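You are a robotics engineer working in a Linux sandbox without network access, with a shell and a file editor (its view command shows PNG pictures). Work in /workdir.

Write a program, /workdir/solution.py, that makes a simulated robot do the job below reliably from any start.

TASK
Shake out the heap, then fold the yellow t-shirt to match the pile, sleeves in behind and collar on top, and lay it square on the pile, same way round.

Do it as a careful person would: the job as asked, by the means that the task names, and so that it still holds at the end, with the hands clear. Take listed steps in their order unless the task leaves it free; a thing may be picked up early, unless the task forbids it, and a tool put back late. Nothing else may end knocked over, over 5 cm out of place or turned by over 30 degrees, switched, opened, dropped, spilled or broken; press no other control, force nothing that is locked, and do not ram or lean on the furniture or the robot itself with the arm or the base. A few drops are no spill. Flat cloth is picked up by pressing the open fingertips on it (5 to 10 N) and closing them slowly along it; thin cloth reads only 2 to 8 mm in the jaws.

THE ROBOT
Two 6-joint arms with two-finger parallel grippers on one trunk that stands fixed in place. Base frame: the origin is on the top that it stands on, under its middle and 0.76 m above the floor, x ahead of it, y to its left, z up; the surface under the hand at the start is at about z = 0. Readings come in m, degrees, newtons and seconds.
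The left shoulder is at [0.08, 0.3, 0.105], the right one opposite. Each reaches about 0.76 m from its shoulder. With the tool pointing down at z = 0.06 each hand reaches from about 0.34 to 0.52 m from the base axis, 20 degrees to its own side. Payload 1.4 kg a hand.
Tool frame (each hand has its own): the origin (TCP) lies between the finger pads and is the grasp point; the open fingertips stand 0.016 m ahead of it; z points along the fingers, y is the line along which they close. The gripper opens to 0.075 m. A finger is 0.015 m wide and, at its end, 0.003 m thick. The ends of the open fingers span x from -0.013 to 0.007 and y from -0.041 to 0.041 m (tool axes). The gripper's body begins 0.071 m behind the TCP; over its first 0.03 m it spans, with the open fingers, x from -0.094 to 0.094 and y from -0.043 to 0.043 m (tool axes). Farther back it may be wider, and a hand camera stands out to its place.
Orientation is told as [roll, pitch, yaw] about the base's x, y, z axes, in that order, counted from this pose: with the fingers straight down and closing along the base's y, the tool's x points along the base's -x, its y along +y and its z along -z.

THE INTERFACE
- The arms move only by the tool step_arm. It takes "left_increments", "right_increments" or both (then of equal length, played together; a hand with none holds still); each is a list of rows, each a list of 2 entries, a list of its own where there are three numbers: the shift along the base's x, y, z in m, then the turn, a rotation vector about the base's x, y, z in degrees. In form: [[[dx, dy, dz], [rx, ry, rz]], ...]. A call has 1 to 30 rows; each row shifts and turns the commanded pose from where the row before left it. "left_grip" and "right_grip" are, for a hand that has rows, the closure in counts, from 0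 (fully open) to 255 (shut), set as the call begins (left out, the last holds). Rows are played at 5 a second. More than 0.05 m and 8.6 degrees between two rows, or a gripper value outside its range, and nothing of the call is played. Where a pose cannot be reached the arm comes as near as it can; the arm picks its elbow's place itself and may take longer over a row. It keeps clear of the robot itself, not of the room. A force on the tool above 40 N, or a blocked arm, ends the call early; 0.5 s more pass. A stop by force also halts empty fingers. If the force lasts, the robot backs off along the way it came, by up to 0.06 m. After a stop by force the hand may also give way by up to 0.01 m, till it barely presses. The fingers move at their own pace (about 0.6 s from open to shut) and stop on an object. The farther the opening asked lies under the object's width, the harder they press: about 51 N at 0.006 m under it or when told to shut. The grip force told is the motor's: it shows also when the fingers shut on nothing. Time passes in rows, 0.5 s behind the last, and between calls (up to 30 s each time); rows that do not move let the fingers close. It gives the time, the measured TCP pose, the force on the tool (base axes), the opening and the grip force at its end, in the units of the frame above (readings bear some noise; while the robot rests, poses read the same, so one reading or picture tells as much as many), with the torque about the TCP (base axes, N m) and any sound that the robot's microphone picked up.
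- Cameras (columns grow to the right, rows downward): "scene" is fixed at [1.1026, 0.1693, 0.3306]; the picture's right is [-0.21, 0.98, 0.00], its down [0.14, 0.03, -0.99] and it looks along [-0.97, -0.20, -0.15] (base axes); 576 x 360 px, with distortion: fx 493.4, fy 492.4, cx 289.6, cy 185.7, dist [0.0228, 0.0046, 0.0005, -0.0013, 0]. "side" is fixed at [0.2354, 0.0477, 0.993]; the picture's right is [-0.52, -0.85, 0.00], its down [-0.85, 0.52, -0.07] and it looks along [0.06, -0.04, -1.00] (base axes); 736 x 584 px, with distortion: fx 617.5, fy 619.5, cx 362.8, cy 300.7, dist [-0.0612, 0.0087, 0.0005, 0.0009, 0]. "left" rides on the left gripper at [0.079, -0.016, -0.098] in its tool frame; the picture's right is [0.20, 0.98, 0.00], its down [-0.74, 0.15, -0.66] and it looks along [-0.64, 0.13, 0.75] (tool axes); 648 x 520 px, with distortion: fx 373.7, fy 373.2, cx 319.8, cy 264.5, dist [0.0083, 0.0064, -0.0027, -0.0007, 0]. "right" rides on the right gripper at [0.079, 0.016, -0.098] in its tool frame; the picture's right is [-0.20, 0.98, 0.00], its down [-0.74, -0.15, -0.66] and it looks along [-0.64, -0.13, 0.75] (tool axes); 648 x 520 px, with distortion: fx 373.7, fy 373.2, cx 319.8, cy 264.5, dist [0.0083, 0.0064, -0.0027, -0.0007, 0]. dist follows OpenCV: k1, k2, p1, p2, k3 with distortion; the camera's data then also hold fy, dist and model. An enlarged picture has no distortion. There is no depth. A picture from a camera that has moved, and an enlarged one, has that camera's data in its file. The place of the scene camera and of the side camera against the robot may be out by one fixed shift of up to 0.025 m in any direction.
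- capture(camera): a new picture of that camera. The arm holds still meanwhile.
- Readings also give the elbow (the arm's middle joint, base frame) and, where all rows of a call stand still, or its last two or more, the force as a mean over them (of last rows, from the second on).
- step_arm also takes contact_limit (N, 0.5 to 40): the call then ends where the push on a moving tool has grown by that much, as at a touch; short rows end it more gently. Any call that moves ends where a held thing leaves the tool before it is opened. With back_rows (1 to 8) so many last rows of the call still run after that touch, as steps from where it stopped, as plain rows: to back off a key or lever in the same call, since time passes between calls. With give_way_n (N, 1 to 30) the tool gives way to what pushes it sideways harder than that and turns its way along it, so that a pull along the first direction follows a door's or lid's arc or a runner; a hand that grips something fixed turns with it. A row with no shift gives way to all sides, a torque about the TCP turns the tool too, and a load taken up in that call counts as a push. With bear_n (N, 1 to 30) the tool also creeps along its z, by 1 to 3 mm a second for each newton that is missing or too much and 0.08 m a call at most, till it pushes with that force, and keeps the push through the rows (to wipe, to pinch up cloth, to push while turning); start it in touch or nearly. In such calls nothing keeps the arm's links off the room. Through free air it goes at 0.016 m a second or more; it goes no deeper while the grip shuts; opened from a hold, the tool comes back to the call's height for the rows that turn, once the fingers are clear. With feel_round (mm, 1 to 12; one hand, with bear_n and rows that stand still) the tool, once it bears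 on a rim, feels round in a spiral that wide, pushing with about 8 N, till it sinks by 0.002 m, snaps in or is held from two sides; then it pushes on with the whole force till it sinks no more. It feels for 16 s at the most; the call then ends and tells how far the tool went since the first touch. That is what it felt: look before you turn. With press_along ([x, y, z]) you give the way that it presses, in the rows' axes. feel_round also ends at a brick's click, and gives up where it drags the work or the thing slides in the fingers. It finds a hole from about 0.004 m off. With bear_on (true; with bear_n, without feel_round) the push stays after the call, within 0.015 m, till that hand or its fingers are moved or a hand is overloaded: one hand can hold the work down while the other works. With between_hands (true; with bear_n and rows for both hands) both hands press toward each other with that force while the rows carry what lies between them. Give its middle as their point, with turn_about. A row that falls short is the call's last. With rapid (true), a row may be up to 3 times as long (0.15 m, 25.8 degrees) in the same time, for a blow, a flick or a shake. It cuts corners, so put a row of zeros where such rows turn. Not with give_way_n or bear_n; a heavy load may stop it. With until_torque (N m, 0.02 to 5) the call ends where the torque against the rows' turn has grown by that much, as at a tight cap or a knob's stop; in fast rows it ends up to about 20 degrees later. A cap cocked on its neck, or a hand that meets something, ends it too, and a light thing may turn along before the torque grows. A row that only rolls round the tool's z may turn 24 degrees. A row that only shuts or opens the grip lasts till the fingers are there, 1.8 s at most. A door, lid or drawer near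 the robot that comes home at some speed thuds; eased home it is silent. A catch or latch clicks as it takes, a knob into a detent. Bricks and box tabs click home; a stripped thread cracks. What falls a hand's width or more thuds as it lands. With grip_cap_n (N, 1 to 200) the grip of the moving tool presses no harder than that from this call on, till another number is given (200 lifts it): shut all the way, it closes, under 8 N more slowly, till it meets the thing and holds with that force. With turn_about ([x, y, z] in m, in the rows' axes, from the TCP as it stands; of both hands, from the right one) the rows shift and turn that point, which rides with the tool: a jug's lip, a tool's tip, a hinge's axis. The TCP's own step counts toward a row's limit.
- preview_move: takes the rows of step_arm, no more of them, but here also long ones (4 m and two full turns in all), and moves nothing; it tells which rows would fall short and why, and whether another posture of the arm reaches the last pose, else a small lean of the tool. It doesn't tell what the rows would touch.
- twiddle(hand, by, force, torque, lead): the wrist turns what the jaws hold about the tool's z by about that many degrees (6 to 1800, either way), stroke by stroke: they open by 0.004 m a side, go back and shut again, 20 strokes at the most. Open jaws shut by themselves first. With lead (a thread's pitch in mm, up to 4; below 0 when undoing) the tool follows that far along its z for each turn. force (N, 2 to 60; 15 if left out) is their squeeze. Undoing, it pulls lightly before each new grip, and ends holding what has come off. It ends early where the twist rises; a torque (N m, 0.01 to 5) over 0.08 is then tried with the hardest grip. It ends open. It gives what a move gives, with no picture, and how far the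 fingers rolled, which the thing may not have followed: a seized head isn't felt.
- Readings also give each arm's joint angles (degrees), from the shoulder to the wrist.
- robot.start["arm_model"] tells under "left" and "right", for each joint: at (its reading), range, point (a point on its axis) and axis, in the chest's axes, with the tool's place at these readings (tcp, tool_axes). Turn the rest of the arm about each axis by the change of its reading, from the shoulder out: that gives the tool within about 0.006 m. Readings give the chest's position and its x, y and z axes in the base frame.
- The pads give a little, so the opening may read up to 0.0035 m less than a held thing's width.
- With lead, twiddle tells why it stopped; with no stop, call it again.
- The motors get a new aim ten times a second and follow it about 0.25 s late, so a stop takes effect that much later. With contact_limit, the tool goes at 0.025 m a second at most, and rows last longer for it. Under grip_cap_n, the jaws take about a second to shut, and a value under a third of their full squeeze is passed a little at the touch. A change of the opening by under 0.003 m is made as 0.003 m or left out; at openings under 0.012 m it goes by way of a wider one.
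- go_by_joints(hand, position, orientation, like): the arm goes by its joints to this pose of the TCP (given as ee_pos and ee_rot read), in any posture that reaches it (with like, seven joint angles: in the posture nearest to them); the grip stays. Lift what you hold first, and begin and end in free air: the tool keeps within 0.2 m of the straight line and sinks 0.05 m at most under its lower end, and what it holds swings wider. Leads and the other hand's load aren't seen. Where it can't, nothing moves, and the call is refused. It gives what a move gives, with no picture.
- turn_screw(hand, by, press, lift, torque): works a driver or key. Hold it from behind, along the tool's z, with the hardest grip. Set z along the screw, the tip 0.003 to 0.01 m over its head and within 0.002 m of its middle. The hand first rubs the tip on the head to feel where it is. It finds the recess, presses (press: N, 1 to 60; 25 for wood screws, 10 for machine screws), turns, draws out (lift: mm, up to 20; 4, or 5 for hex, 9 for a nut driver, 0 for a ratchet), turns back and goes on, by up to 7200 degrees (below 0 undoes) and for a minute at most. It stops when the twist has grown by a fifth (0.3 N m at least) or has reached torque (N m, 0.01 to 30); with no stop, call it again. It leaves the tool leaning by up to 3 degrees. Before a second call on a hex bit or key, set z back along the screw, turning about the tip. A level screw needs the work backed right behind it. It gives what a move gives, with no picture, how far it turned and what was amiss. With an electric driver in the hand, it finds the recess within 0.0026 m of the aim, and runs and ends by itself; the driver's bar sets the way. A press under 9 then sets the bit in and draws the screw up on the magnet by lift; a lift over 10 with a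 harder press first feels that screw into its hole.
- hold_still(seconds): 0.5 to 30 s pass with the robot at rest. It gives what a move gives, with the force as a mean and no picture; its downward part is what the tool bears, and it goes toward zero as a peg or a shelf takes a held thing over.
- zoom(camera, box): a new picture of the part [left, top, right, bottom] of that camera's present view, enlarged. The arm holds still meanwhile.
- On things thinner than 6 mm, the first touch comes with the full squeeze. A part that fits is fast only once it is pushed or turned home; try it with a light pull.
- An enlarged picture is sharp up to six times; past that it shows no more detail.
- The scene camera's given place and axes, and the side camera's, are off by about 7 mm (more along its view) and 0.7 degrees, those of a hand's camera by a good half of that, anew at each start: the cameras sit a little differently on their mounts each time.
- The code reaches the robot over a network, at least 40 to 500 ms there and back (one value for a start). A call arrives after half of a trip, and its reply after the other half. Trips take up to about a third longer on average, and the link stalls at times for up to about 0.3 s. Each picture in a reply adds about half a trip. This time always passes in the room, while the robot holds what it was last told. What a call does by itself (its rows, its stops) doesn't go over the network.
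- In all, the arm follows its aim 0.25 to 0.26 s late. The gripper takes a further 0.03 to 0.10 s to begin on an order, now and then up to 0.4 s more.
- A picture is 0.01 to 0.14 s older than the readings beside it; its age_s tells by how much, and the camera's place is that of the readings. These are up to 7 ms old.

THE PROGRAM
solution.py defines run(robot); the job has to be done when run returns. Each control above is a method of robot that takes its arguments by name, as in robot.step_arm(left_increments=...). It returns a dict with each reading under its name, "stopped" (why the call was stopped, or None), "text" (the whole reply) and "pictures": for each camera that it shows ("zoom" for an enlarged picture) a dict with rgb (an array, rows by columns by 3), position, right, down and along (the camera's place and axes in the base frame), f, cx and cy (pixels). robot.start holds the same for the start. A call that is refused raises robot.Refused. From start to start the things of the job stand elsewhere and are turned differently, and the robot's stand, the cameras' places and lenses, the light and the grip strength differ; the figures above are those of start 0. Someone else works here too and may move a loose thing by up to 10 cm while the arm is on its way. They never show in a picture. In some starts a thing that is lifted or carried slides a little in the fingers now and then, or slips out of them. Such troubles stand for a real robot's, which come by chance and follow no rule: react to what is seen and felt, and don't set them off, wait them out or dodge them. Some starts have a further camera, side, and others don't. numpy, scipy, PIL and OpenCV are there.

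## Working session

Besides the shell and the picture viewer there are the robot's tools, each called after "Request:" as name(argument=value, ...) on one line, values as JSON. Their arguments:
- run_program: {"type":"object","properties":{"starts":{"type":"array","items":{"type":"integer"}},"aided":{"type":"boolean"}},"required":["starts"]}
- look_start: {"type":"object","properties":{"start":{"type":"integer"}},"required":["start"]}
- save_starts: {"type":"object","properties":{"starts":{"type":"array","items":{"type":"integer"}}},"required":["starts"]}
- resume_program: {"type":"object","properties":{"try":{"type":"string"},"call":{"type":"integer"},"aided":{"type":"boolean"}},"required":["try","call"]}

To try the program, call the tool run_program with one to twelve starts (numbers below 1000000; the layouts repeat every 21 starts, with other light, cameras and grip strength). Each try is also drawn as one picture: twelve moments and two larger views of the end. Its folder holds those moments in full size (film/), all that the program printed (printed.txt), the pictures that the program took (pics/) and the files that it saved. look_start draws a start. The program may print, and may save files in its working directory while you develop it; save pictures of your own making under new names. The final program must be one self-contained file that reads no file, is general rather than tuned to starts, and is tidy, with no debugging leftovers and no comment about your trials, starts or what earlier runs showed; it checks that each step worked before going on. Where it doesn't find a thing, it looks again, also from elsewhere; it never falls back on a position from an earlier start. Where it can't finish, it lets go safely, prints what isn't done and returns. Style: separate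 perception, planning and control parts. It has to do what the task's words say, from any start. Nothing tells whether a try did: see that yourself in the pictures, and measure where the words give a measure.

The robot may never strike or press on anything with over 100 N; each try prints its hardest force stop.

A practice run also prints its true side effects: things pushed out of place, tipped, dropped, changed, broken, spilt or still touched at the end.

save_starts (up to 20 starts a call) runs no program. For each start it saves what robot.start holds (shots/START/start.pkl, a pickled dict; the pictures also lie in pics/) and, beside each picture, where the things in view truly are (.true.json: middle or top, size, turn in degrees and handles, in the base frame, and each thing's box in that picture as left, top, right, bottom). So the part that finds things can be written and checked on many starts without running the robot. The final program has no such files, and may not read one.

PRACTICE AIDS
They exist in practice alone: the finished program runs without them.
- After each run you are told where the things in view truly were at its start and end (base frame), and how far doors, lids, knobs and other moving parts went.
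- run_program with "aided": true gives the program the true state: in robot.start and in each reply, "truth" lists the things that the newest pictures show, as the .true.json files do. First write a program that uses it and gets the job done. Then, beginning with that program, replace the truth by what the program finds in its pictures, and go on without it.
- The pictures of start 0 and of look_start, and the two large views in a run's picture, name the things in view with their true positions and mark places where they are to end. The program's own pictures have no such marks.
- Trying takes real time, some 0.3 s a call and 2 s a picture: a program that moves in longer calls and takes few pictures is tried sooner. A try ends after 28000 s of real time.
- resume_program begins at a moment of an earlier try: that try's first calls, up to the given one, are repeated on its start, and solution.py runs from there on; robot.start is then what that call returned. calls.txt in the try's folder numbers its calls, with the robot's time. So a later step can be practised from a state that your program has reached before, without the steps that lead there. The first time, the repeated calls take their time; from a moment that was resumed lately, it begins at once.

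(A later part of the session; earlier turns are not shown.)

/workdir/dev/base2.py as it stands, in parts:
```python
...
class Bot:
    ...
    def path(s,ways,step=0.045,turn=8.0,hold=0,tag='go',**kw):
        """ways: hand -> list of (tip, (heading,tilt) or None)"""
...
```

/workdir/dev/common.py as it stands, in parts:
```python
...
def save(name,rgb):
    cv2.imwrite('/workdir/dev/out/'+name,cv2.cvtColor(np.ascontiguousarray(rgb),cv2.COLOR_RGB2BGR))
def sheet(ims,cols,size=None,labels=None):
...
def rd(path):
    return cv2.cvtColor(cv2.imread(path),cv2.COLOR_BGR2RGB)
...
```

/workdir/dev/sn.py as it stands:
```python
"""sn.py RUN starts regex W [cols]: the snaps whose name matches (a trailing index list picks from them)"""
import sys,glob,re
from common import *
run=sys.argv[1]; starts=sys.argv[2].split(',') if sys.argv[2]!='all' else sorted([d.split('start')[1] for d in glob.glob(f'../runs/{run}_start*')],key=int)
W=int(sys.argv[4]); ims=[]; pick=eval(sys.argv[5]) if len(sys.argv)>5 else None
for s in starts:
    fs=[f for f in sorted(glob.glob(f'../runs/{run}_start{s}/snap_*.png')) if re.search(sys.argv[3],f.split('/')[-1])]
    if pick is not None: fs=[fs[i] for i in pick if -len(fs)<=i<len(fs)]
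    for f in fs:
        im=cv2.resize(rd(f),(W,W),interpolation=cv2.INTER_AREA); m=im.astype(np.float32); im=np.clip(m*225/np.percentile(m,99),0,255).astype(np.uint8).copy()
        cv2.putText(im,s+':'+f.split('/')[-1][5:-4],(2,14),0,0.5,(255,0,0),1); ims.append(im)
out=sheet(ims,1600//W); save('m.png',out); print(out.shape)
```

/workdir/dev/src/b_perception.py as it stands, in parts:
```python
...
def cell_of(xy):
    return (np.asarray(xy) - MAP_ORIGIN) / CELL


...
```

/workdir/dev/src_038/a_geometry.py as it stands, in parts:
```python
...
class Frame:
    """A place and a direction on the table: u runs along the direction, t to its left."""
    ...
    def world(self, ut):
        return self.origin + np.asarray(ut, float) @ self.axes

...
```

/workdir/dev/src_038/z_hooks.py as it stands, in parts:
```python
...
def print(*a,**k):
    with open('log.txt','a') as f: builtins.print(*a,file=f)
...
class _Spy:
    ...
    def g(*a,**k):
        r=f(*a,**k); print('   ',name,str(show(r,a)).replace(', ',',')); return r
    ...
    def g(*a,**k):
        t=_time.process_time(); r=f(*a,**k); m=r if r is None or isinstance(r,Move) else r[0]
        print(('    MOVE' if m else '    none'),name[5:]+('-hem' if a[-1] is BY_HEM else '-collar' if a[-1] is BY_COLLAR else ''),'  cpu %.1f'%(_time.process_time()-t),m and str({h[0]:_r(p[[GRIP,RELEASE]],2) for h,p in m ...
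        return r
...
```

View /workdir/dev/out/m.png

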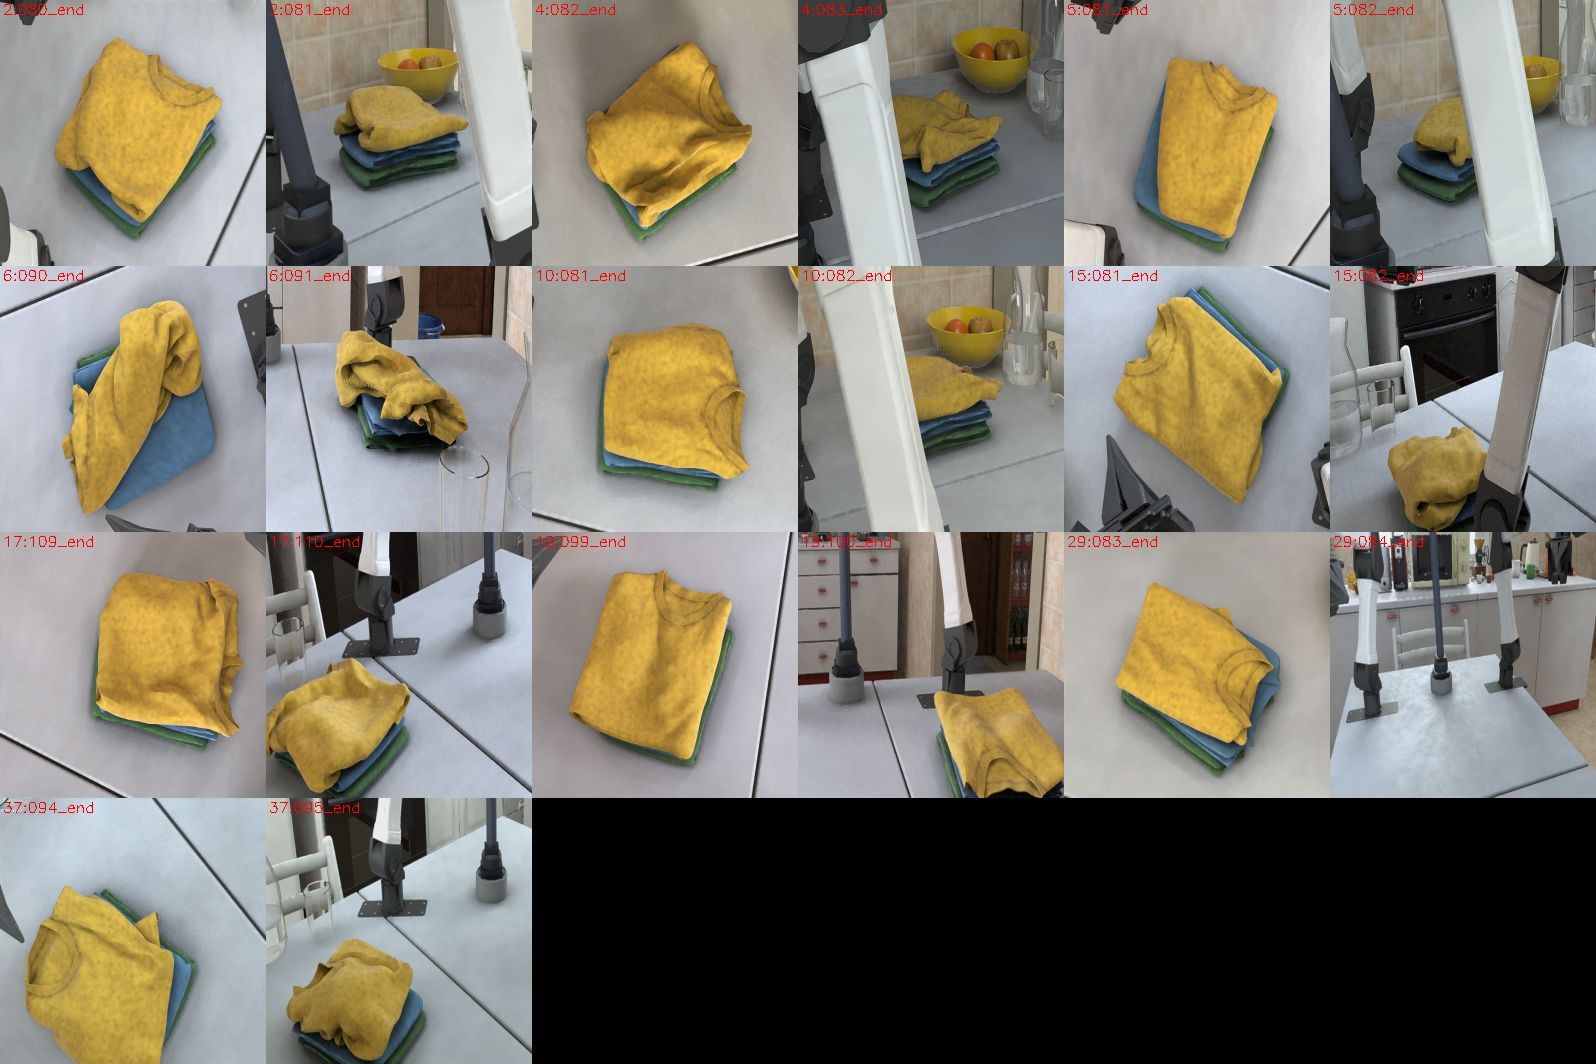

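```bash
cd /workdir/dev; python3 sn.py 039 2,5,10,19,29,37 "air|halved" 200; for s in 2 5 10 19 29 37 12; do python3 - $s <<'E'
import sys,re
s=sys.argv[1]; L=open(f'../runs/039_start{s}/log.txt').read(); e=eval(L.split('END ')[1]); y=e['yellow t-shirt']; b=e.get('folded blue t-shirt')
print(s,{k:v for k,v in y.items() if k not in('name','own_corners')}); 
w=L[L.rindex('MOVE wrap'):]; print('   ',[re.findall(r' g([\d.]+)',l) for l in w.split('\n') if 'pinch' in l or 'carry' in l])
E
done
```

```text
(1200, 1600, 3)
2 {'centre': [0.328, 0.272, 0.057], 'corners': [[0.435, 0.166, 0.051], [0.427, 0.36, 0.067], [0.244, 0.374, 0.035], [0.223, 0.193, 0.067]], 'top_z': 0.098, 'lies_open': 0.29, 'neck': [0.436, 0.244, 0.044]}
    [['0.0602', '0.0605'], ['0.0602', '0.0605'], ['0.0602', '0.0605'], ['0.0054', '0.0065'], ['0.0044', '0.0061'], ['0.0044', '0.0061'], ['0.0044', '0.0054'], ['0.0044', '0.0051']]
5 {'centre': [0.304, 0.285, 0.06], 'corners': [[0.23, 0.176, 0.08], [0.431, 0.245, 0.05], [0.35, 0.413, 0.053], [0.187, 0.278, 0.059]], 'top_z': 0.091, 'lies_open': 0.25, 'neck': [0.404, 0.315, 0.051]}
    [['0.0598', '0.06'], ['0.0598', '0.06'], ['0.0598', '0.0598'], ['0.0068', '0.0066'], ['0.0065', '0.0063'], ['0.0063', '0.0063'], ['0.0063', '0.0063'], ['0.0061', '0.0063'], ['0.0061', '0.0061']]
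10 {'centre': [0.355, 0.273, 0.057], 'corners': [[0.263, 0.177, 0.072], [0.49, 0.203, 0.063], [0.42, 0.381, 0.047], [0.245, 0.34, 0.047]], 'top_z': 0.092, 'lies_open': 0.28, 'neck': [0.472, 0.252, 0.043]}
    [['0.0502', '0.0499'], ['0.0502', '0.0499'], ['0.0502', '0.0499'], ['0.0502', '0.0499'], ['0.0051', '0.0061'], ['0.0045', '0.0051'], ['0.0045', '0.0048'], ['0.0045', '0.0048'], ['0.0045', '0.0048']]
19 {'centre': [0.33, 0.273, 0.054], 'corners': [[0.438, 0.164, 0.055], [0.443, 0.363, 0.053], [0.245, 0.381, 0.067], [0.217, 0.187, 0.071]], 'top_z': 0.082, 'lies_open': 0.31, 'neck': [0.445, 0.238, 0.047]}
    [['0.0601', '0.0598'], ['0.0601', '0.0596'], ['0.0601', '0.0596'], ['0.0053', '0.0066'], ['0.0051', '0.0066'], ['0.0051', '0.0064'], ['0.0051', '0.0064'], ['0.0051', '0.0064']]
29 {'centre': [0.716, 0.003, 0.057], 'corners': [[0.631, -0.116, 0.052], [0.748, -0.128, 0.054], [0.8, 0.092, 0.067], [0.636, 0.096, 0.057]], 'top_z': 0.084, 'lies_open': 0.25, 'neck': [0.704, -0.107, 0.049]}
    [['0.0595', '0.0601'], ['0.0595', '0.0601'], ['0.0056', '0.0074'], ['0.005', '0.0068'], ['0.0047', '0.0068'], ['0.0047', '0.0068'], ['0.0047', '0.0068']]
37 {'centre': [0.433, -0.296, 0.062], 'corners': [[0.385, -0.186, 0.066], [0.299, -0.363, 0.061], [0.454, -0.422, 0.052], [0.54, -0.21, 0.056]], 'top_z': 0.104, 'lies_open': 0.3, 'neck': [0.378, -0.425, 0.037]}
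    [['0.06', '0.0602'], ['0.06', '0.0602'], ['0.0027', '0.0049'], ['0.0701'], ['0.0701'], ['0.0701'], ['0.0074'], ['0.0038', '0.0036'], ['0.0038', '0.0036'], ['0.0038', '0.0036'], ['0.0038', '0.0036']]
12 {'centre': [0.365, -0.379, 0.045], 'corners': [[0.32, -0.238, 0.056], [0.223, -0.439, 0.048], [0.455, -0.486, 0.009], [0.492, -0.362, 0.004]], 'top_z': 0.079, 'lies_open': 0.32, 'neck': [0.298, -0.482, 0.038]}
    [['0.0596', '0.0599'], ['0.0596', '0.0599'], ['0.0056', '0.0056'], ['0.0048', '0.0052'], ['0.0048', '0.0052'], ['0.0048', '0.0048'], ['0.0044', '0.0048']]
```

View /workdir/dev/out/m.png

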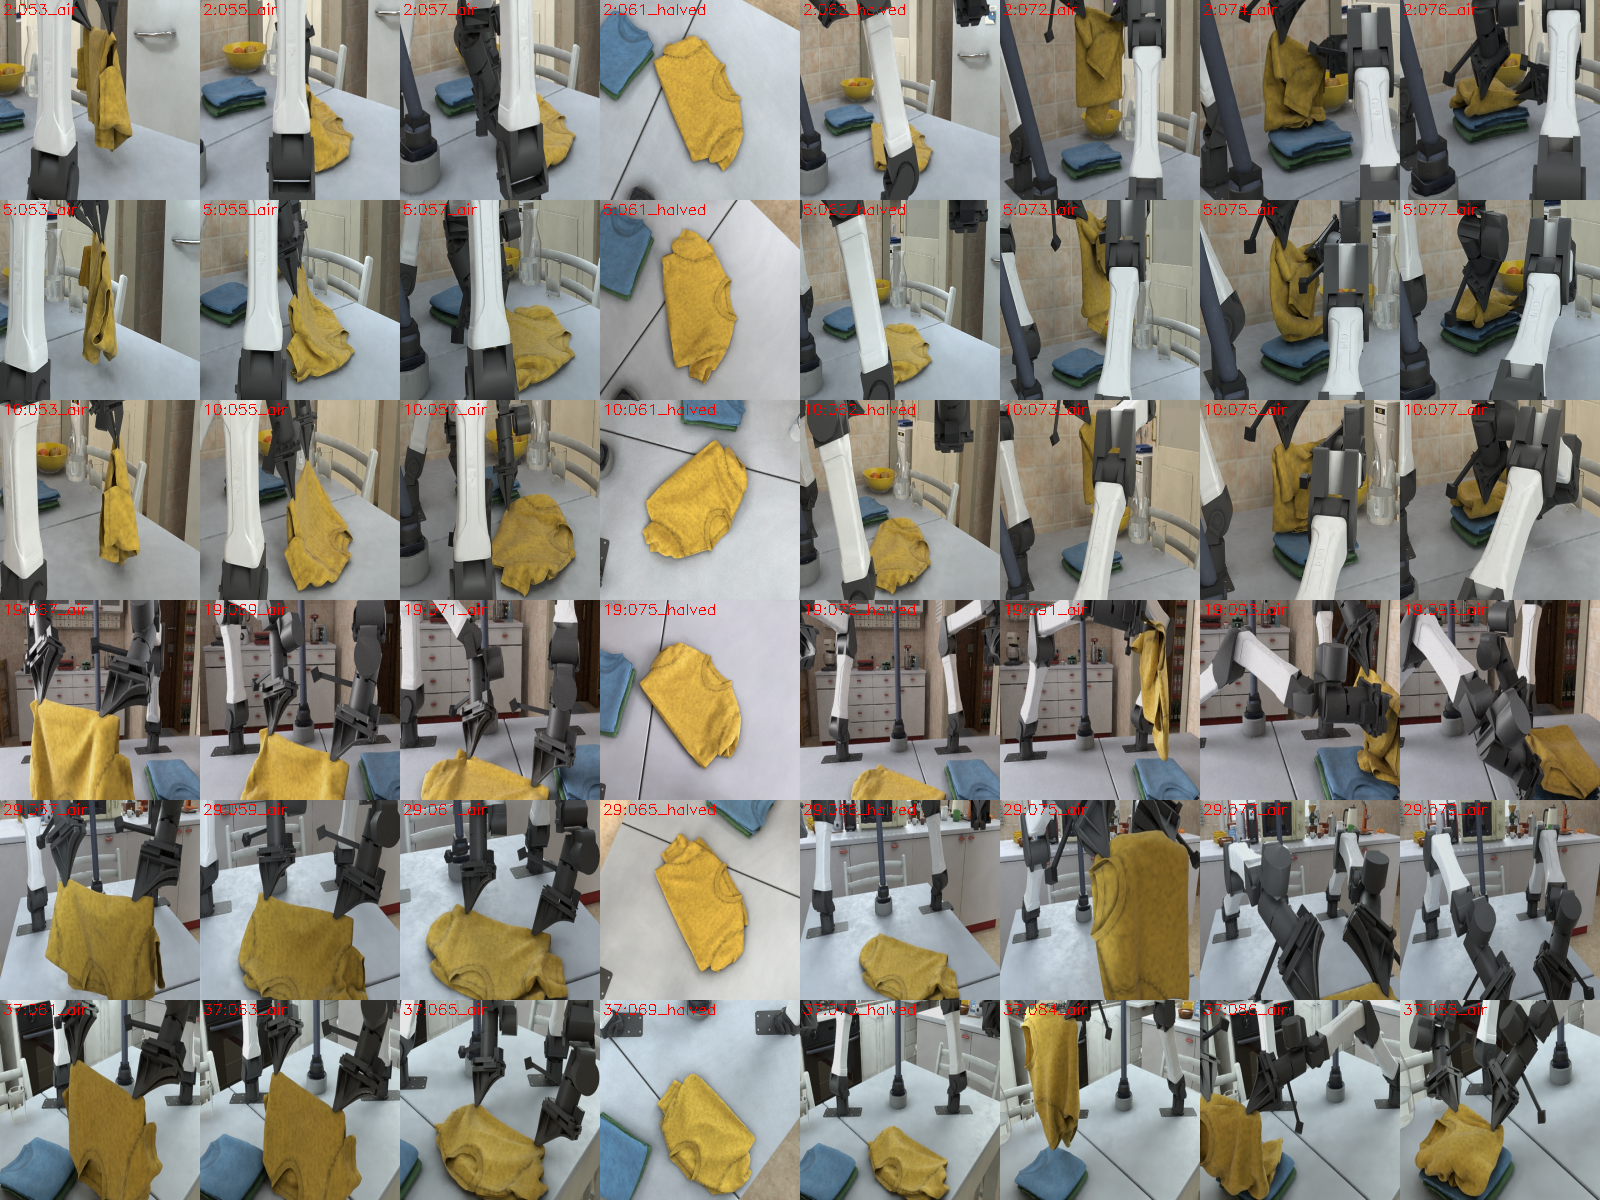

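```bash
cd /workdir/dev; cat > endv.py <<'E'
"""endv.py RUN starts W [which]: the last map (or the one of this index) in the pile's frame as the program had it, collar up"""
import sys,glob,re
from common import *
sys.path.insert(0,'/workdir'); import solution as m
run=sys.argv[1]; starts=sys.argv[2].split(',') if sys.argv[2]!='all' else sorted([d.split('start')[1] for d in glob.glob(f'../runs/{run}_start*')],key=int)
W=int(sys.argv[3]); ims=[]
def warp(im,F,R):
    g=(np.arange(W)+0.5)/W*2*R-R; T,U=np.meshgrid(g,g); c=m.cell_of(F.world(np.dstack([U+0.1115,T]))).astype(np.float32)
    im=cv2.remap(im,c[...,1],c[...,0],cv2.INTER_CUBIC).astype(np.float32); im=np.clip(im*225/np.percentile(im,99),0,255).astype(np.uint8).copy()
    px=lambda ut:np.round((np.asarray(ut)[:,::-1]-(0,0.1115)+R)/(2*R)*W).astype(np.int32)
    cv2.polylines(im,[px(m.FOLDED_OUTLINE)],True,(0,0,255),1); return im,px
for s in starts:
    d=f'../runs/{run}_start{s}'; L=open(d+'/log.txt').read().split('\n'); n=None; pile=None; sh=np.zeros(2)
    for l in L:
        k=re.match(r'\s+LOOK (\d+).*shift (\[.*?\])',l)
        if k: n=int(k[1]); sh=np.array(eval(k[2])); tz=re.search(r'top ([\d.]+)',l); tz=tz[1] if tz else ''
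        k=re.match(r'\s+find_pile \[(\(.*?\))',l)
        if k: pile=eval(k[1]); psh=sh
        k=re.match(r'\s+find_(halved|package) \[(\(.*?\)),([\d.]+),(.*?),',l)
        if k and (len(sys.argv)<5 or k[1]==sys.argv[4]):
            f=eval(k[2]); F=m.Frame(f[0],f[1]) if k[1]=='halved' else m.Frame(np.array(pile[0])+sh-psh,pile[1])
            im,px=warp(rd(f'{d}/map_{n:03d}.png'),F,0.24 if k[1]=='halved' else 0.16)
            if k[1]=='halved' and ims and last==(s,k[1]): ims.pop()
            last=(s,k[1]); cv2.putText(im,f'{s}:{n} {k[3]} {k[4]} top {tz}',(2,14),0,0.45,(255,0,0),1); ims.append(im)
out=sheet(ims,1600//W); save('m.png',out); print(out.shape)
E
python3 endv.py 039 2,5,10,19,29,37 400; cp out/m.png out/a.png; python3 sn.py 039 2,5,10,19,29,37 end 400; cp out/m.png out/b.png
```

```text
(1200, 1600, 3)
(1200, 1600, 3)
```

View /workdir/dev/out/a.png

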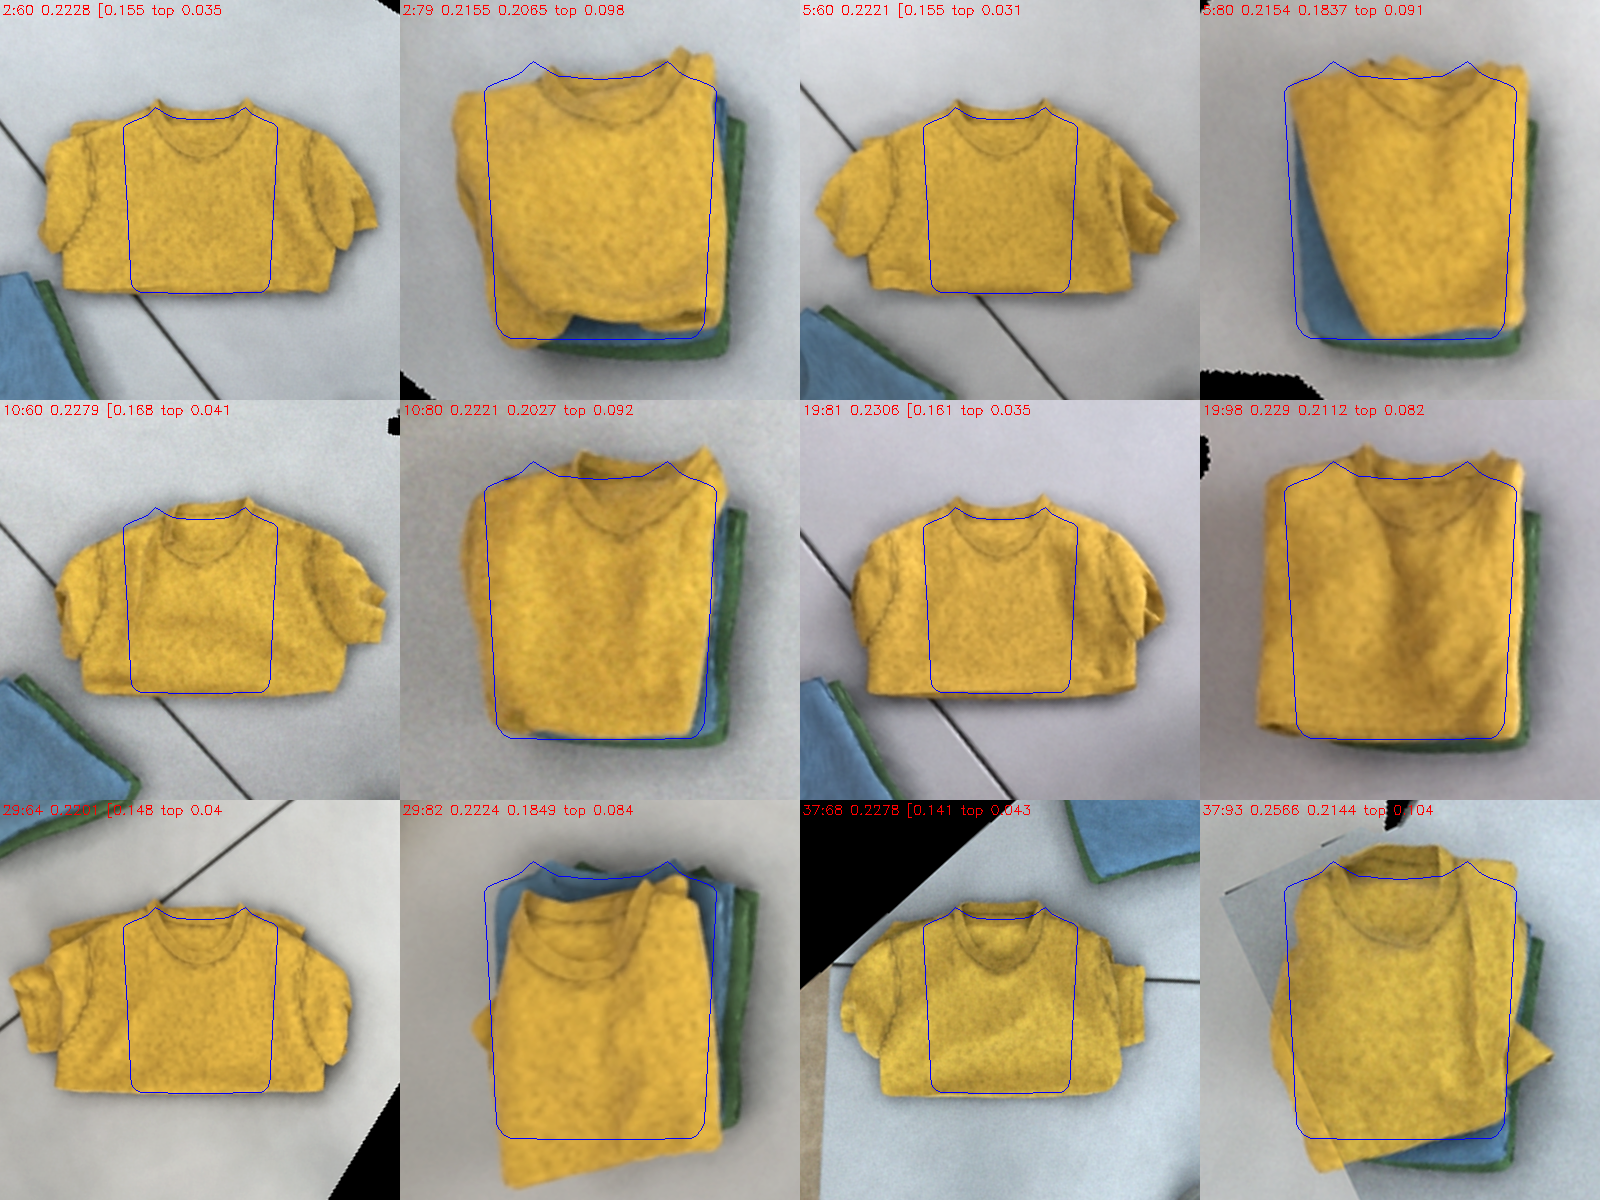

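View /workdir/dev/out/b.png

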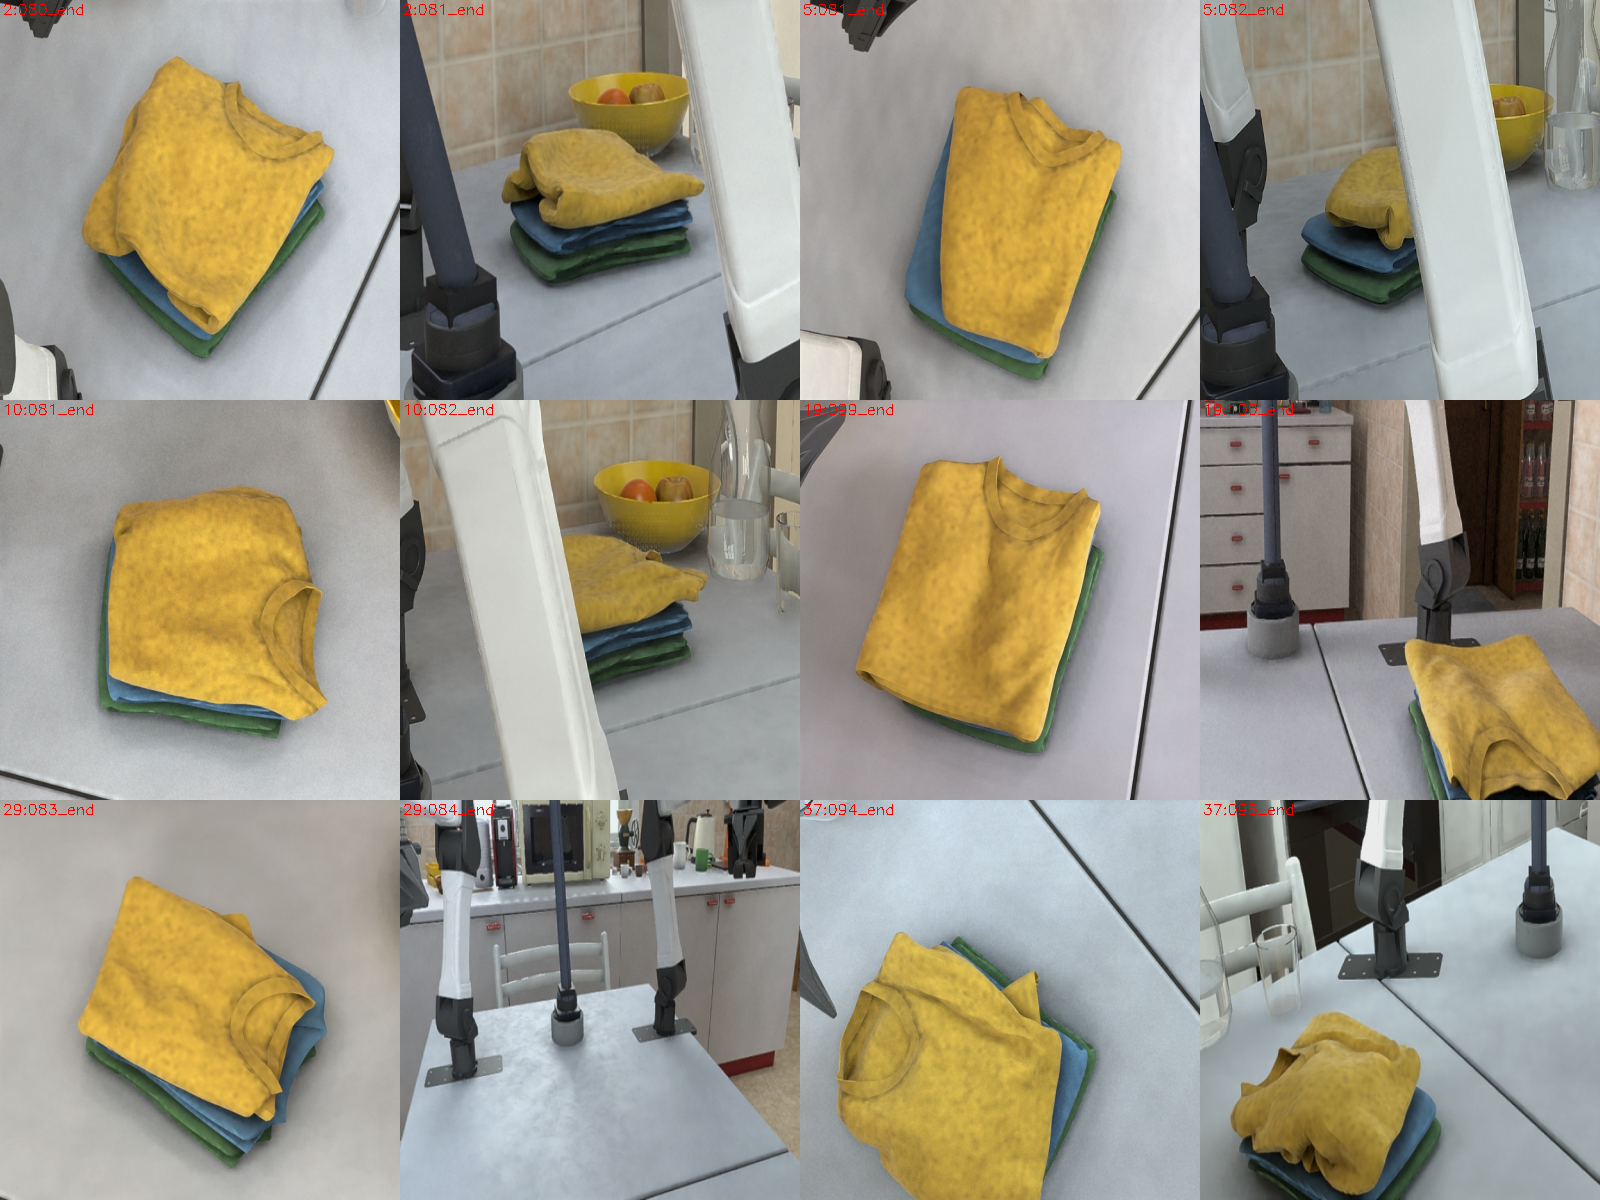

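```bash
cd /workdir/dev; for s in 29 12 19; do echo == $s; grep -n "offset_seen\|LOOK" ../runs/039_start$s/log.txt | sed 's/TRUTH.*//' | cut -d: -f2- | tr -s ' \n' ' ' | cut -c1-1500; echo; tac ../runs/039_start$s/log.txt | sed '/find_pile/q' | tac | grep -v "pic \|^END\|park" | cut -c1-230; done; python3 story.py 039 7,12,17,10,37 160 "(0.08,0.68,-0.33,0.33)"
```

```text
== 29
 LOOK 4 views 1 area 0.0260 centre [0.425, 0.094] shift [0.0, 0.0] offset_seen [[0.008,0.036],0.0046] LOOK 14 views 1 area 0.0619 centre [0.325, -0.025] shift [0.003, 0.008] offset_seen [[-0.006,0.012],0.0012] offset_seen [[-0.002,0.012],0.0016] LOOK 28 views 1 area 0.1317 centre [0.357, 0.007] shift [0.002, 0.013] offset_seen [[-0.01,0.016],0.0012] offset_seen [[-0.002,0.008],0.0017] LOOK 47 views 1 area 0.1317 centre [0.362, -0.019] shift [-0.001, 0.018] offset_seen [[0.0,0.002],0.0008] offset_seen [[0.008,0.012],0.0016] LOOK 64 views 1 area 0.0747 centre [0.376, 0.008] shift [0.001, 0.02] offset_seen [[-0.002,0.01],0.0066] offset_seen [[0.004,0.006],0.0048] LOOK 82 views 1 area 0.0363 centre [0.722, 0.0] shift [0.001, 0.024] 

    find_pile [([0.697,-0.141],78.7),1.0,0.0023,True]
    suited (['left','right'],0.4991)
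    MOVE wrap   cpu 1.3 {'l': [[0.27,-0.03,0.0,-37.97,41.1,-0.01],[0.66,0.05,0.07,-121.37,28.46,55.31]],'r': [[0.36,-0.11,0.0,134.85,30.85,-0.04],[0.64,-0.07,0.07,95.78,36.41,-45.66]]}
[67] hover   t=119.8 w=1501 |l17 [0.262,-0.033,0.054] [0,-42,-37] F[0,0,3] g0.0595 |r17 [0.365,-0.105,0.051] [-4,-31,134] F[-2,0,1] g0.0601  
    offset_seen [[-0.002,0.01],0.0066]
    offset_seen [[0.004,0.006],0.0048]
[70] pinch   t=120.9 w=1519 |l1 [0.263,-0.02,0.014] [0,-41,-38] F[0,2,1] g0.0595 |r1 [0.366,-0.101,0.015] [1,-31,134] F[3,1,0] g0.0601  
[71] pinch   t=122.2 w=1550 |l4 [0.266,-0.023,0.009] [0,-42,-38] F[-1,0,3] g0.0595 |r4 [0.367,-0.1,0.011] [0,-31,135] F[-2,-1,5] g0.0601  
[72] pinch   t=123.7 w=1598 |l4 [0.272,-0.03,0.008] [-1,-45,-37] F[1,-3,3] g0.0056 |r4 [0.37,-0.096,0.009] [-2,-31,136] F[-4,-2,5] g0.0074  
[73] carry   t=129.8 w=1775 |l27 [0.651,0.066,0.361] [81,-25,-122] F[5,-3,5] g0.005 |r27 [0.636,-0.067,0.361] [-70,-39,109] F[-1,0,1] g0.0068  
[74] carry   t=130.7 w=1804 |l2 [0.662,0.062,0.375] [83,-26,-125] F[0,-1,3] g0.0047 |r2 [0.644,-0.067,0.381] [-73,-39,109] F[5,2,4] g0.0068  
[76] carry   t=133.1 w=1877 |l8 [0.751,0.051,0.202] [79,-26,-124] F[-14,4,-2] g0.0047 |r8 [0.733,-0.077,0.201] [-64,-40,104] F[-10,-3,-3] g0.0068  
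[78] carry   t=134.9 w=1934 |l6 [0.667,0.06,0.069] [56,-28,-122] F[8,-2,0] g0.0047 |r6 [0.65,-0.065,0.073] [-47,-37,96] F[8,2,0] g0.0068  
[80] release t=137.0 w=1968 |l6 [0.664,0.062,0.168] [54,-29,-121] F[-9,3,-3] g0.0418 |r6 [0.646,-0.07,0.181] [-45,-37,95] F[-9,-3,-3] g0.0418  
    LOOK 82 views 1 area 0.0363 centre [0.722, 0.0] shift [0.001, 0.024] TRUTH c [0.716, 0.003, 0.057] top 0.084 open 0.25 neck [0.704, -0.107, 0.049] own [[0.731, -0.064, 0.043], [0.669, -0.09, 0.047], [0.738, -0.002, 0.061], [0.
    find_package [([0.72,-0.115],86.9),0.2224,0.1849,0.0094,0.0052,True]
    untidiness 0.6465
    off_square 1.8042
== 12
 LOOK 4 views 1 area 0.0250 centre [0.296, -0.056] shift [0.0, 0.0] offset_seen [[-0.018,0.008],0.0021] LOOK 15 views 1 area 0.0505 centre [0.296, 0.025] shift [-0.007, 0.003] offset_seen [[-0.004,0.0],0.0034] offset_seen [[-0.008,-0.002],0.0024] LOOK 29 views 1 area 0.1035 centre [0.285, -0.044] shift [-0.01, 0.003] offset_seen [[0.002,-0.002],0.002] offset_seen [[-0.002,0.0],0.0008] LOOK 43 views 1 area 0.1159 centre [0.315, -0.064] shift [-0.01, 0.002] offset_seen [[0.004,-0.014],0.0022] offset_seen [[-0.012,0.002],0.0007] LOOK 57 views 1 area 0.1258 centre [0.302, -0.035] shift [-0.011, -0.0] offset_seen [[0.0,-0.006],0.0016] offset_seen [[-0.01,0.008],0.0013] LOOK 71 views 1 area 0.1158 centre [0.304, -0.056] shift [-0.013, 0.0] offset_seen [[0.004,-0.008],0.0017] offset_seen [[0.0,0.002],0.0018] LOOK 85 views 1 area 0.1231 centre [0.283, -0.037] shift [-0.012, -0.001] offset_seen [[0.006,-0.004],0.003] offset_seen [[-0.004,0.002],0.0008] LOOK 106 views 1 area 0.0732 centre [0.357, -0.01] shift [-0.012, -0.001] offset_seen [[0.002,0.004],0.0033] offset_seen [[-0.002,0.002],0.008] LOOK 117 views 1 area 0.0732 centre [0.357, -0.01] shift [-0.012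, -0.001] offset_seen [[0.004,0.002],0.0033] offset_seen [[-0.002,0.002],0.008] LOOK 135 views 3 area 0.0369 centre [0.359, -0.376] shift [-0.012, -0.001] 

    find_pile [([0.32,-0.486],73.6),1.0,0.0041,True]
    suited (['left','right'],0.4208)
    MOVE wrap   cpu 1.8 {'l': [[0.36,0.09,0.0,-137.98,31.31,0.03],[0.3,-0.29,0.07,-124.19,38.38,44.05]],'r': [[0.26,0.01,0.0,39.15,41.17,0.05],[0.27,-0.41,0.07,74.78,33.73,-32.24]]}
[113] hover   t=223.3 w=2497 |l17 [0.359,0.083,0.06] [4,-31,-136] F[-6,3,-1] g0.0603 |r17 [0.262,0.007,0.054] [1,-43,38] F[0,1,2] g0.0607  
    offset_seen [[0.002,0.004],0.0033]
    offset_seen [[-0.002,0.002],0.008]
    LOOK 117 views 1 area 0.0732 centre [0.357, -0.01] shift [-0.012, -0.001] TRUTH c [0.363, -0.005, 0.01] top 0.041 open 0.51 neck [0.269, -0.096, 0.002] own [[0.407, -0.146, 0.002], [0.25, 0.093, 0.002], [0.221, 0.117, 0.001], 
    find_halved [([0.27,-0.092],39.5),0.2367,[0.162,0.146],0.0017,0.0727]
    suited (['left','right'],0.4698)
    MOVE wrap   cpu 1.7 {'l': [[0.36,0.09,0.0,-138.13,30.96,0.02],[0.3,-0.29,0.07,-124.24,38.08,43.43]],'r': [[0.26,0.01,0.0,39.15,41.02,0.01],[0.27,-0.41,0.07,74.64,33.95,-32.12]]}
[118] hover   t=234.2 w=2518 |l17 [0.357,0.086,0.053] [3,-30,-136] F[4,-2,2] g0.0596 |r17 [0.261,0.007,0.055] [0,-44,39] F[-2,2,2] g0.0599  
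    offset_seen [[0.004,0.002],0.0033]
    offset_seen [[-0.002,0.002],0.008]
[121] pinch   t=235.9 w=2529 |l1 [0.358,0.089,0.012] [-1,-31,-138] F[-2,1,1] g0.0596 |r1 [0.261,0.01,0.017] [0,-42,39] F[0,0,3] g0.0599  
[122] pinch   t=237.4 w=2554 |l4 [0.36,0.087,0.009] [0,-31,-139] F[0,1,4] g0.0596 |r4 [0.264,0.014,0.015] [1,-43,38] F[-1,1,4] g0.0599  
[123] pinch   t=239.2 w=2585 |l4 [0.361,0.083,0.008] [2,-31,-139] F[3,0,7] g0.0056 |r4 [0.271,0.02,0.016] [2,-46,38] F[1,2,6] g0.0056  
[124] carry   t=244.7 w=2666 |l24 [0.298,-0.291,0.354] [77,-47,-148] F[-3,8,-6] g0.0048 |r24 [0.258,-0.42,0.365] [-63,-15,82] F[1,3,0] g0.0052  
[125] carry   t=245.6 w=2680 |l1 [0.309,-0.292,0.382] [82,-47,-149] F[-4,9,-7] g0.0048 |r1 [0.268,-0.417,0.383] [-63,-16,84] F[-2,0,-4] g0.0052  
[127] carry   t=248.5 w=2718 |l9 [0.443,-0.331,0.203] [82,-44,-143] F[4,-9,1] g0.0048 |r9 [0.405,-0.454,0.205] [-31,-24,82] F[3,-2,2] g0.0048  
[129] carry   t=251.1 w=2750 |l8 [0.317,-0.294,0.079] [46,-39,-125] F[4,-8,1] g0.0044 |r8 [0.269,-0.414,0.082] [-33,-33,75] F[3,-2,1] g0.0048  
[131] release t=254.0 w=2777 |l6 [0.315,-0.289,0.188] [42,-38,-124] F[-3,7,-3] g0.0414 |r6 [0.278,-0.42,0.188] [-31,-34,74] F[-2,-2,2] g0.0418  
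    LOOK 135 views 3 area 0.0369 centre [0.359, -0.376] shift [-0.012, -0.001] TRUTH c [0.365, -0.379, 0.045] top 0.079 open 0.32 neck [0.298, -0.482, 0.038] own [[0.389, -0.481, 0.012], [0.333, -0.393, 0.051], [0.384, -0.42, 0.04
Traceback (most recent call last):
  File "solution.py", line 1911, in run
    try: _run(spy)
         ~~~~^^^^^
  File "solution.py", line 1945, in _run
    if job.perform(plan_wrap(job.scene,job.room,halved,pile)): break
       ~~~~~~~~~~~^^^^^^^^^^^^^^^^^^^^^^^^^^^^^^^^^^^^^^^^^^^
  File "solution.py", line 1639, in perform
    self.scene = self.eyes.look(move.z if taken else self.scene.z)
                 ~~~~~~~~~~~~~~^^^^^^^^^^^^^^^^^^^^^^^^^^^^^^^^^^^
  File "solution.py", line 1879, in _look2
    if spy.t>MAX_T: raise Unfinished('dev time limit')
                    ^^^^^^^^^^^^^^^^^^^^^^^^^^^^^^^^^^
<run_path>.Unfinished: dev time limit

== 19
 LOOK 4 views 1 area 0.0267 centre [0.232, 0.064] shift [0.0, 0.0] offset_seen [[-0.006,-0.02],0.0025] LOOK 15 views 1 area 0.0580 centre [0.305, -0.031] shift [-0.002, -0.008] offset_seen [[0.004,-0.008],0.0016] offset_seen [[-0.004,-0.012],0.0019] LOOK 29 views 1 area 0.1329 centre [0.338, 0.0] shift [-0.002, -0.012] offset_seen [[0.004,-0.014],0.0016] offset_seen [[-0.004,-0.016],0.0015] LOOK 43 views 1 area 0.1216 centre [0.342, 0.001] shift [-0.002, -0.018] offset_seen [[0.0,0.002],0.0059] offset_seen [[-0.006,-0.006],0.0018] LOOK 57 views 1 area 0.1215 centre [0.436, 0.001] shift [-0.004, -0.019] offset_seen [[0.0,-0.008],0.0048] offset_seen [[0.0,-0.002],0.0034] LOOK 74 views 1 area 0.0715 centre [0.355, -0.044] shift [-0.004, -0.021] offset_seen [[0.004,0.0],0.0076] offset_seen [[-0.002,0.002],0.0012] LOOK 81 views 1 area 0.0715 centre [0.355, -0.044] shift [-0.004, -0.021] offset_seen [[0.004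,0.0],0.0077] offset_seen [[-0.004,0.0],0.0011] LOOK 98 views 1 area 0.0443 centre [0.336, 0.28] shift [-0.004, -0.021] 

    find_pile [([0.447,0.262],174.0),1.0,0.0017,True]
    suited (['left','right'],0.5075)
    MOVE wrap   cpu 1.9 {'l': [[0.26,-0.07,0.0,-38.35,39.26,-0.0],[0.26,0.21,0.07,-11.52,25.85,27.92]],'r': [[0.36,-0.14,0.0,-41.35,-29.09,0.02],[0.38,0.2,0.07,9.27,-11.43,62.19]]}
[77] hover   t=154.3 w=2138 |l16 [0.256,-0.067,0.055] [-1,-40,-38] F[0,-1,1] g0.0598 |r16 [0.356,-0.143,0.056] [4,28,-45] F[-2,0,0] g0.0596  
    offset_seen [[0.004,0.0],0.0076]
    offset_seen [[-0.002,0.002],0.0012]
    LOOK 81 views 1 area 0.0715 centre [0.355, -0.044] shift [-0.004, -0.021] TRUTH c [0.352, -0.045, 0.009] top 0.035 open 0.5 neck [0.452, -0.118, 0.003] own [[0.502, 0.038, 0.002], [0.32, -0.169, 0.002], [0.24, -0.178, 0.001], 
    find_halved [([0.45,-0.115],141.5),0.2306,[0.161,0.157],0.0012,0.0648]
    suited (['left','right'],0.4866)
    MOVE wrap   cpu 2.4 {'l': [[0.26,-0.07,0.0,-38.4,39.15,-0.01],[0.26,0.21,0.07,-11.91,25.94,27.73]],'r': [[0.36,-0.14,0.0,-41.3,-28.96,0.02],[0.38,0.2,0.07,8.86,-11.55,62.26]]}
[82] hover   t=165.2 w=2159 |l16 [0.254,-0.066,0.052] [-1,-41,-38] F[-2,2,1] g0.0601 |r16 [0.355,-0.145,0.053] [4,29,-45] F[4,2,2] g0.0598  
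    offset_seen [[0.004,0.0],0.0077]
    offset_seen [[-0.004,0.0],0.0011]
[85] pinch   t=166.6 w=2166 |l1 [0.258,-0.066,0.015] [1,-39,-38] F[0,1,2] g0.0601 |r1 [0.349,-0.143,0.012] [-1,30,-42] F[-5,-1,1] g0.0598  
[86] pinch   t=168.1 w=2177 |l4 [0.26,-0.07,0.01] [0,-40,-38] F[-1,0,3] g0.0601 |r4 [0.351,-0.142,0.009] [0,30,-41] F[0,0,5] g0.0596  
[87] pinch   t=169.6 w=2243 |l4 [0.262,-0.074,0.01] [-1,-41,-38] F[-1,1,4] g0.0601 |r4 [0.35,-0.141,0.008] [0,30,-41] F[1,-1,5] g0.0596  
[88] pinch   t=171.6 w=2301 |l4 [0.267,-0.08,0.009] [-1,-43,-37] F[1,0,4] g0.0053 |r4 [0.348,-0.136,0.007] [1,32,-42] F[1,-1,7] g0.0066  
[89] carry   t=176.8 w=2400 |l22 [0.257,0.22,0.356] [31,-67,-28] F[-1,-3,4] g0.0051 |r22 [0.378,0.192,0.356] [78,-2,-7] F[-4,-2,-3] g0.0066  
[90] carry   t=177.7 w=2412 |l1 [0.265,0.212,0.378] [34,-71,-32] F[0,0,1] g0.0051 |r1 [0.385,0.197,0.378] [81,-3,-7] F[-9,-7,-7] g0.0064  
[92] carry   t=180.8 w=2481 |l11 [0.278,0.349,0.2] [28,-26,-11] F[2,-1,2] g0.0051 |r11 [0.397,0.338,0.188] [89,-2,-3] F[-7,-8,1] g0.0064  
[94] carry   t=183.2 w=2531 |l7 [0.26,0.213,0.072] [28,-26,-12] F[1,2,1] g0.0051 |r7 [0.381,0.199,0.071] [63,11,9] F[4,4,0] g0.0064  
[96] release t=185.8 w=2583 |l6 [0.28,0.205,0.181] [26,-27,-12] F[-3,4,-5] g0.042 |r6 [0.383,0.198,0.188] [64,11,11] F[-10,-7,-3] g0.0425  
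    LOOK 98 views 1 area 0.0443 centre [0.336, 0.28] shift [-0.004, -0.021] TRUTH c [0.33, 0.273, 0.054] top 0.082 open 0.31 neck [0.445, 0.238, 0.047] own [[0.401, 0.295, 0.043], [0.38, 0.224, 0.052], [0.363, 0.32, 0.061], [0.372
    find_package [([0.449,0.273],175.7),0.229,0.2112,0.0096,0.0084,True]
    untidiness 1.0522
    off_square 0.8558
(725, 1600, 3)
```

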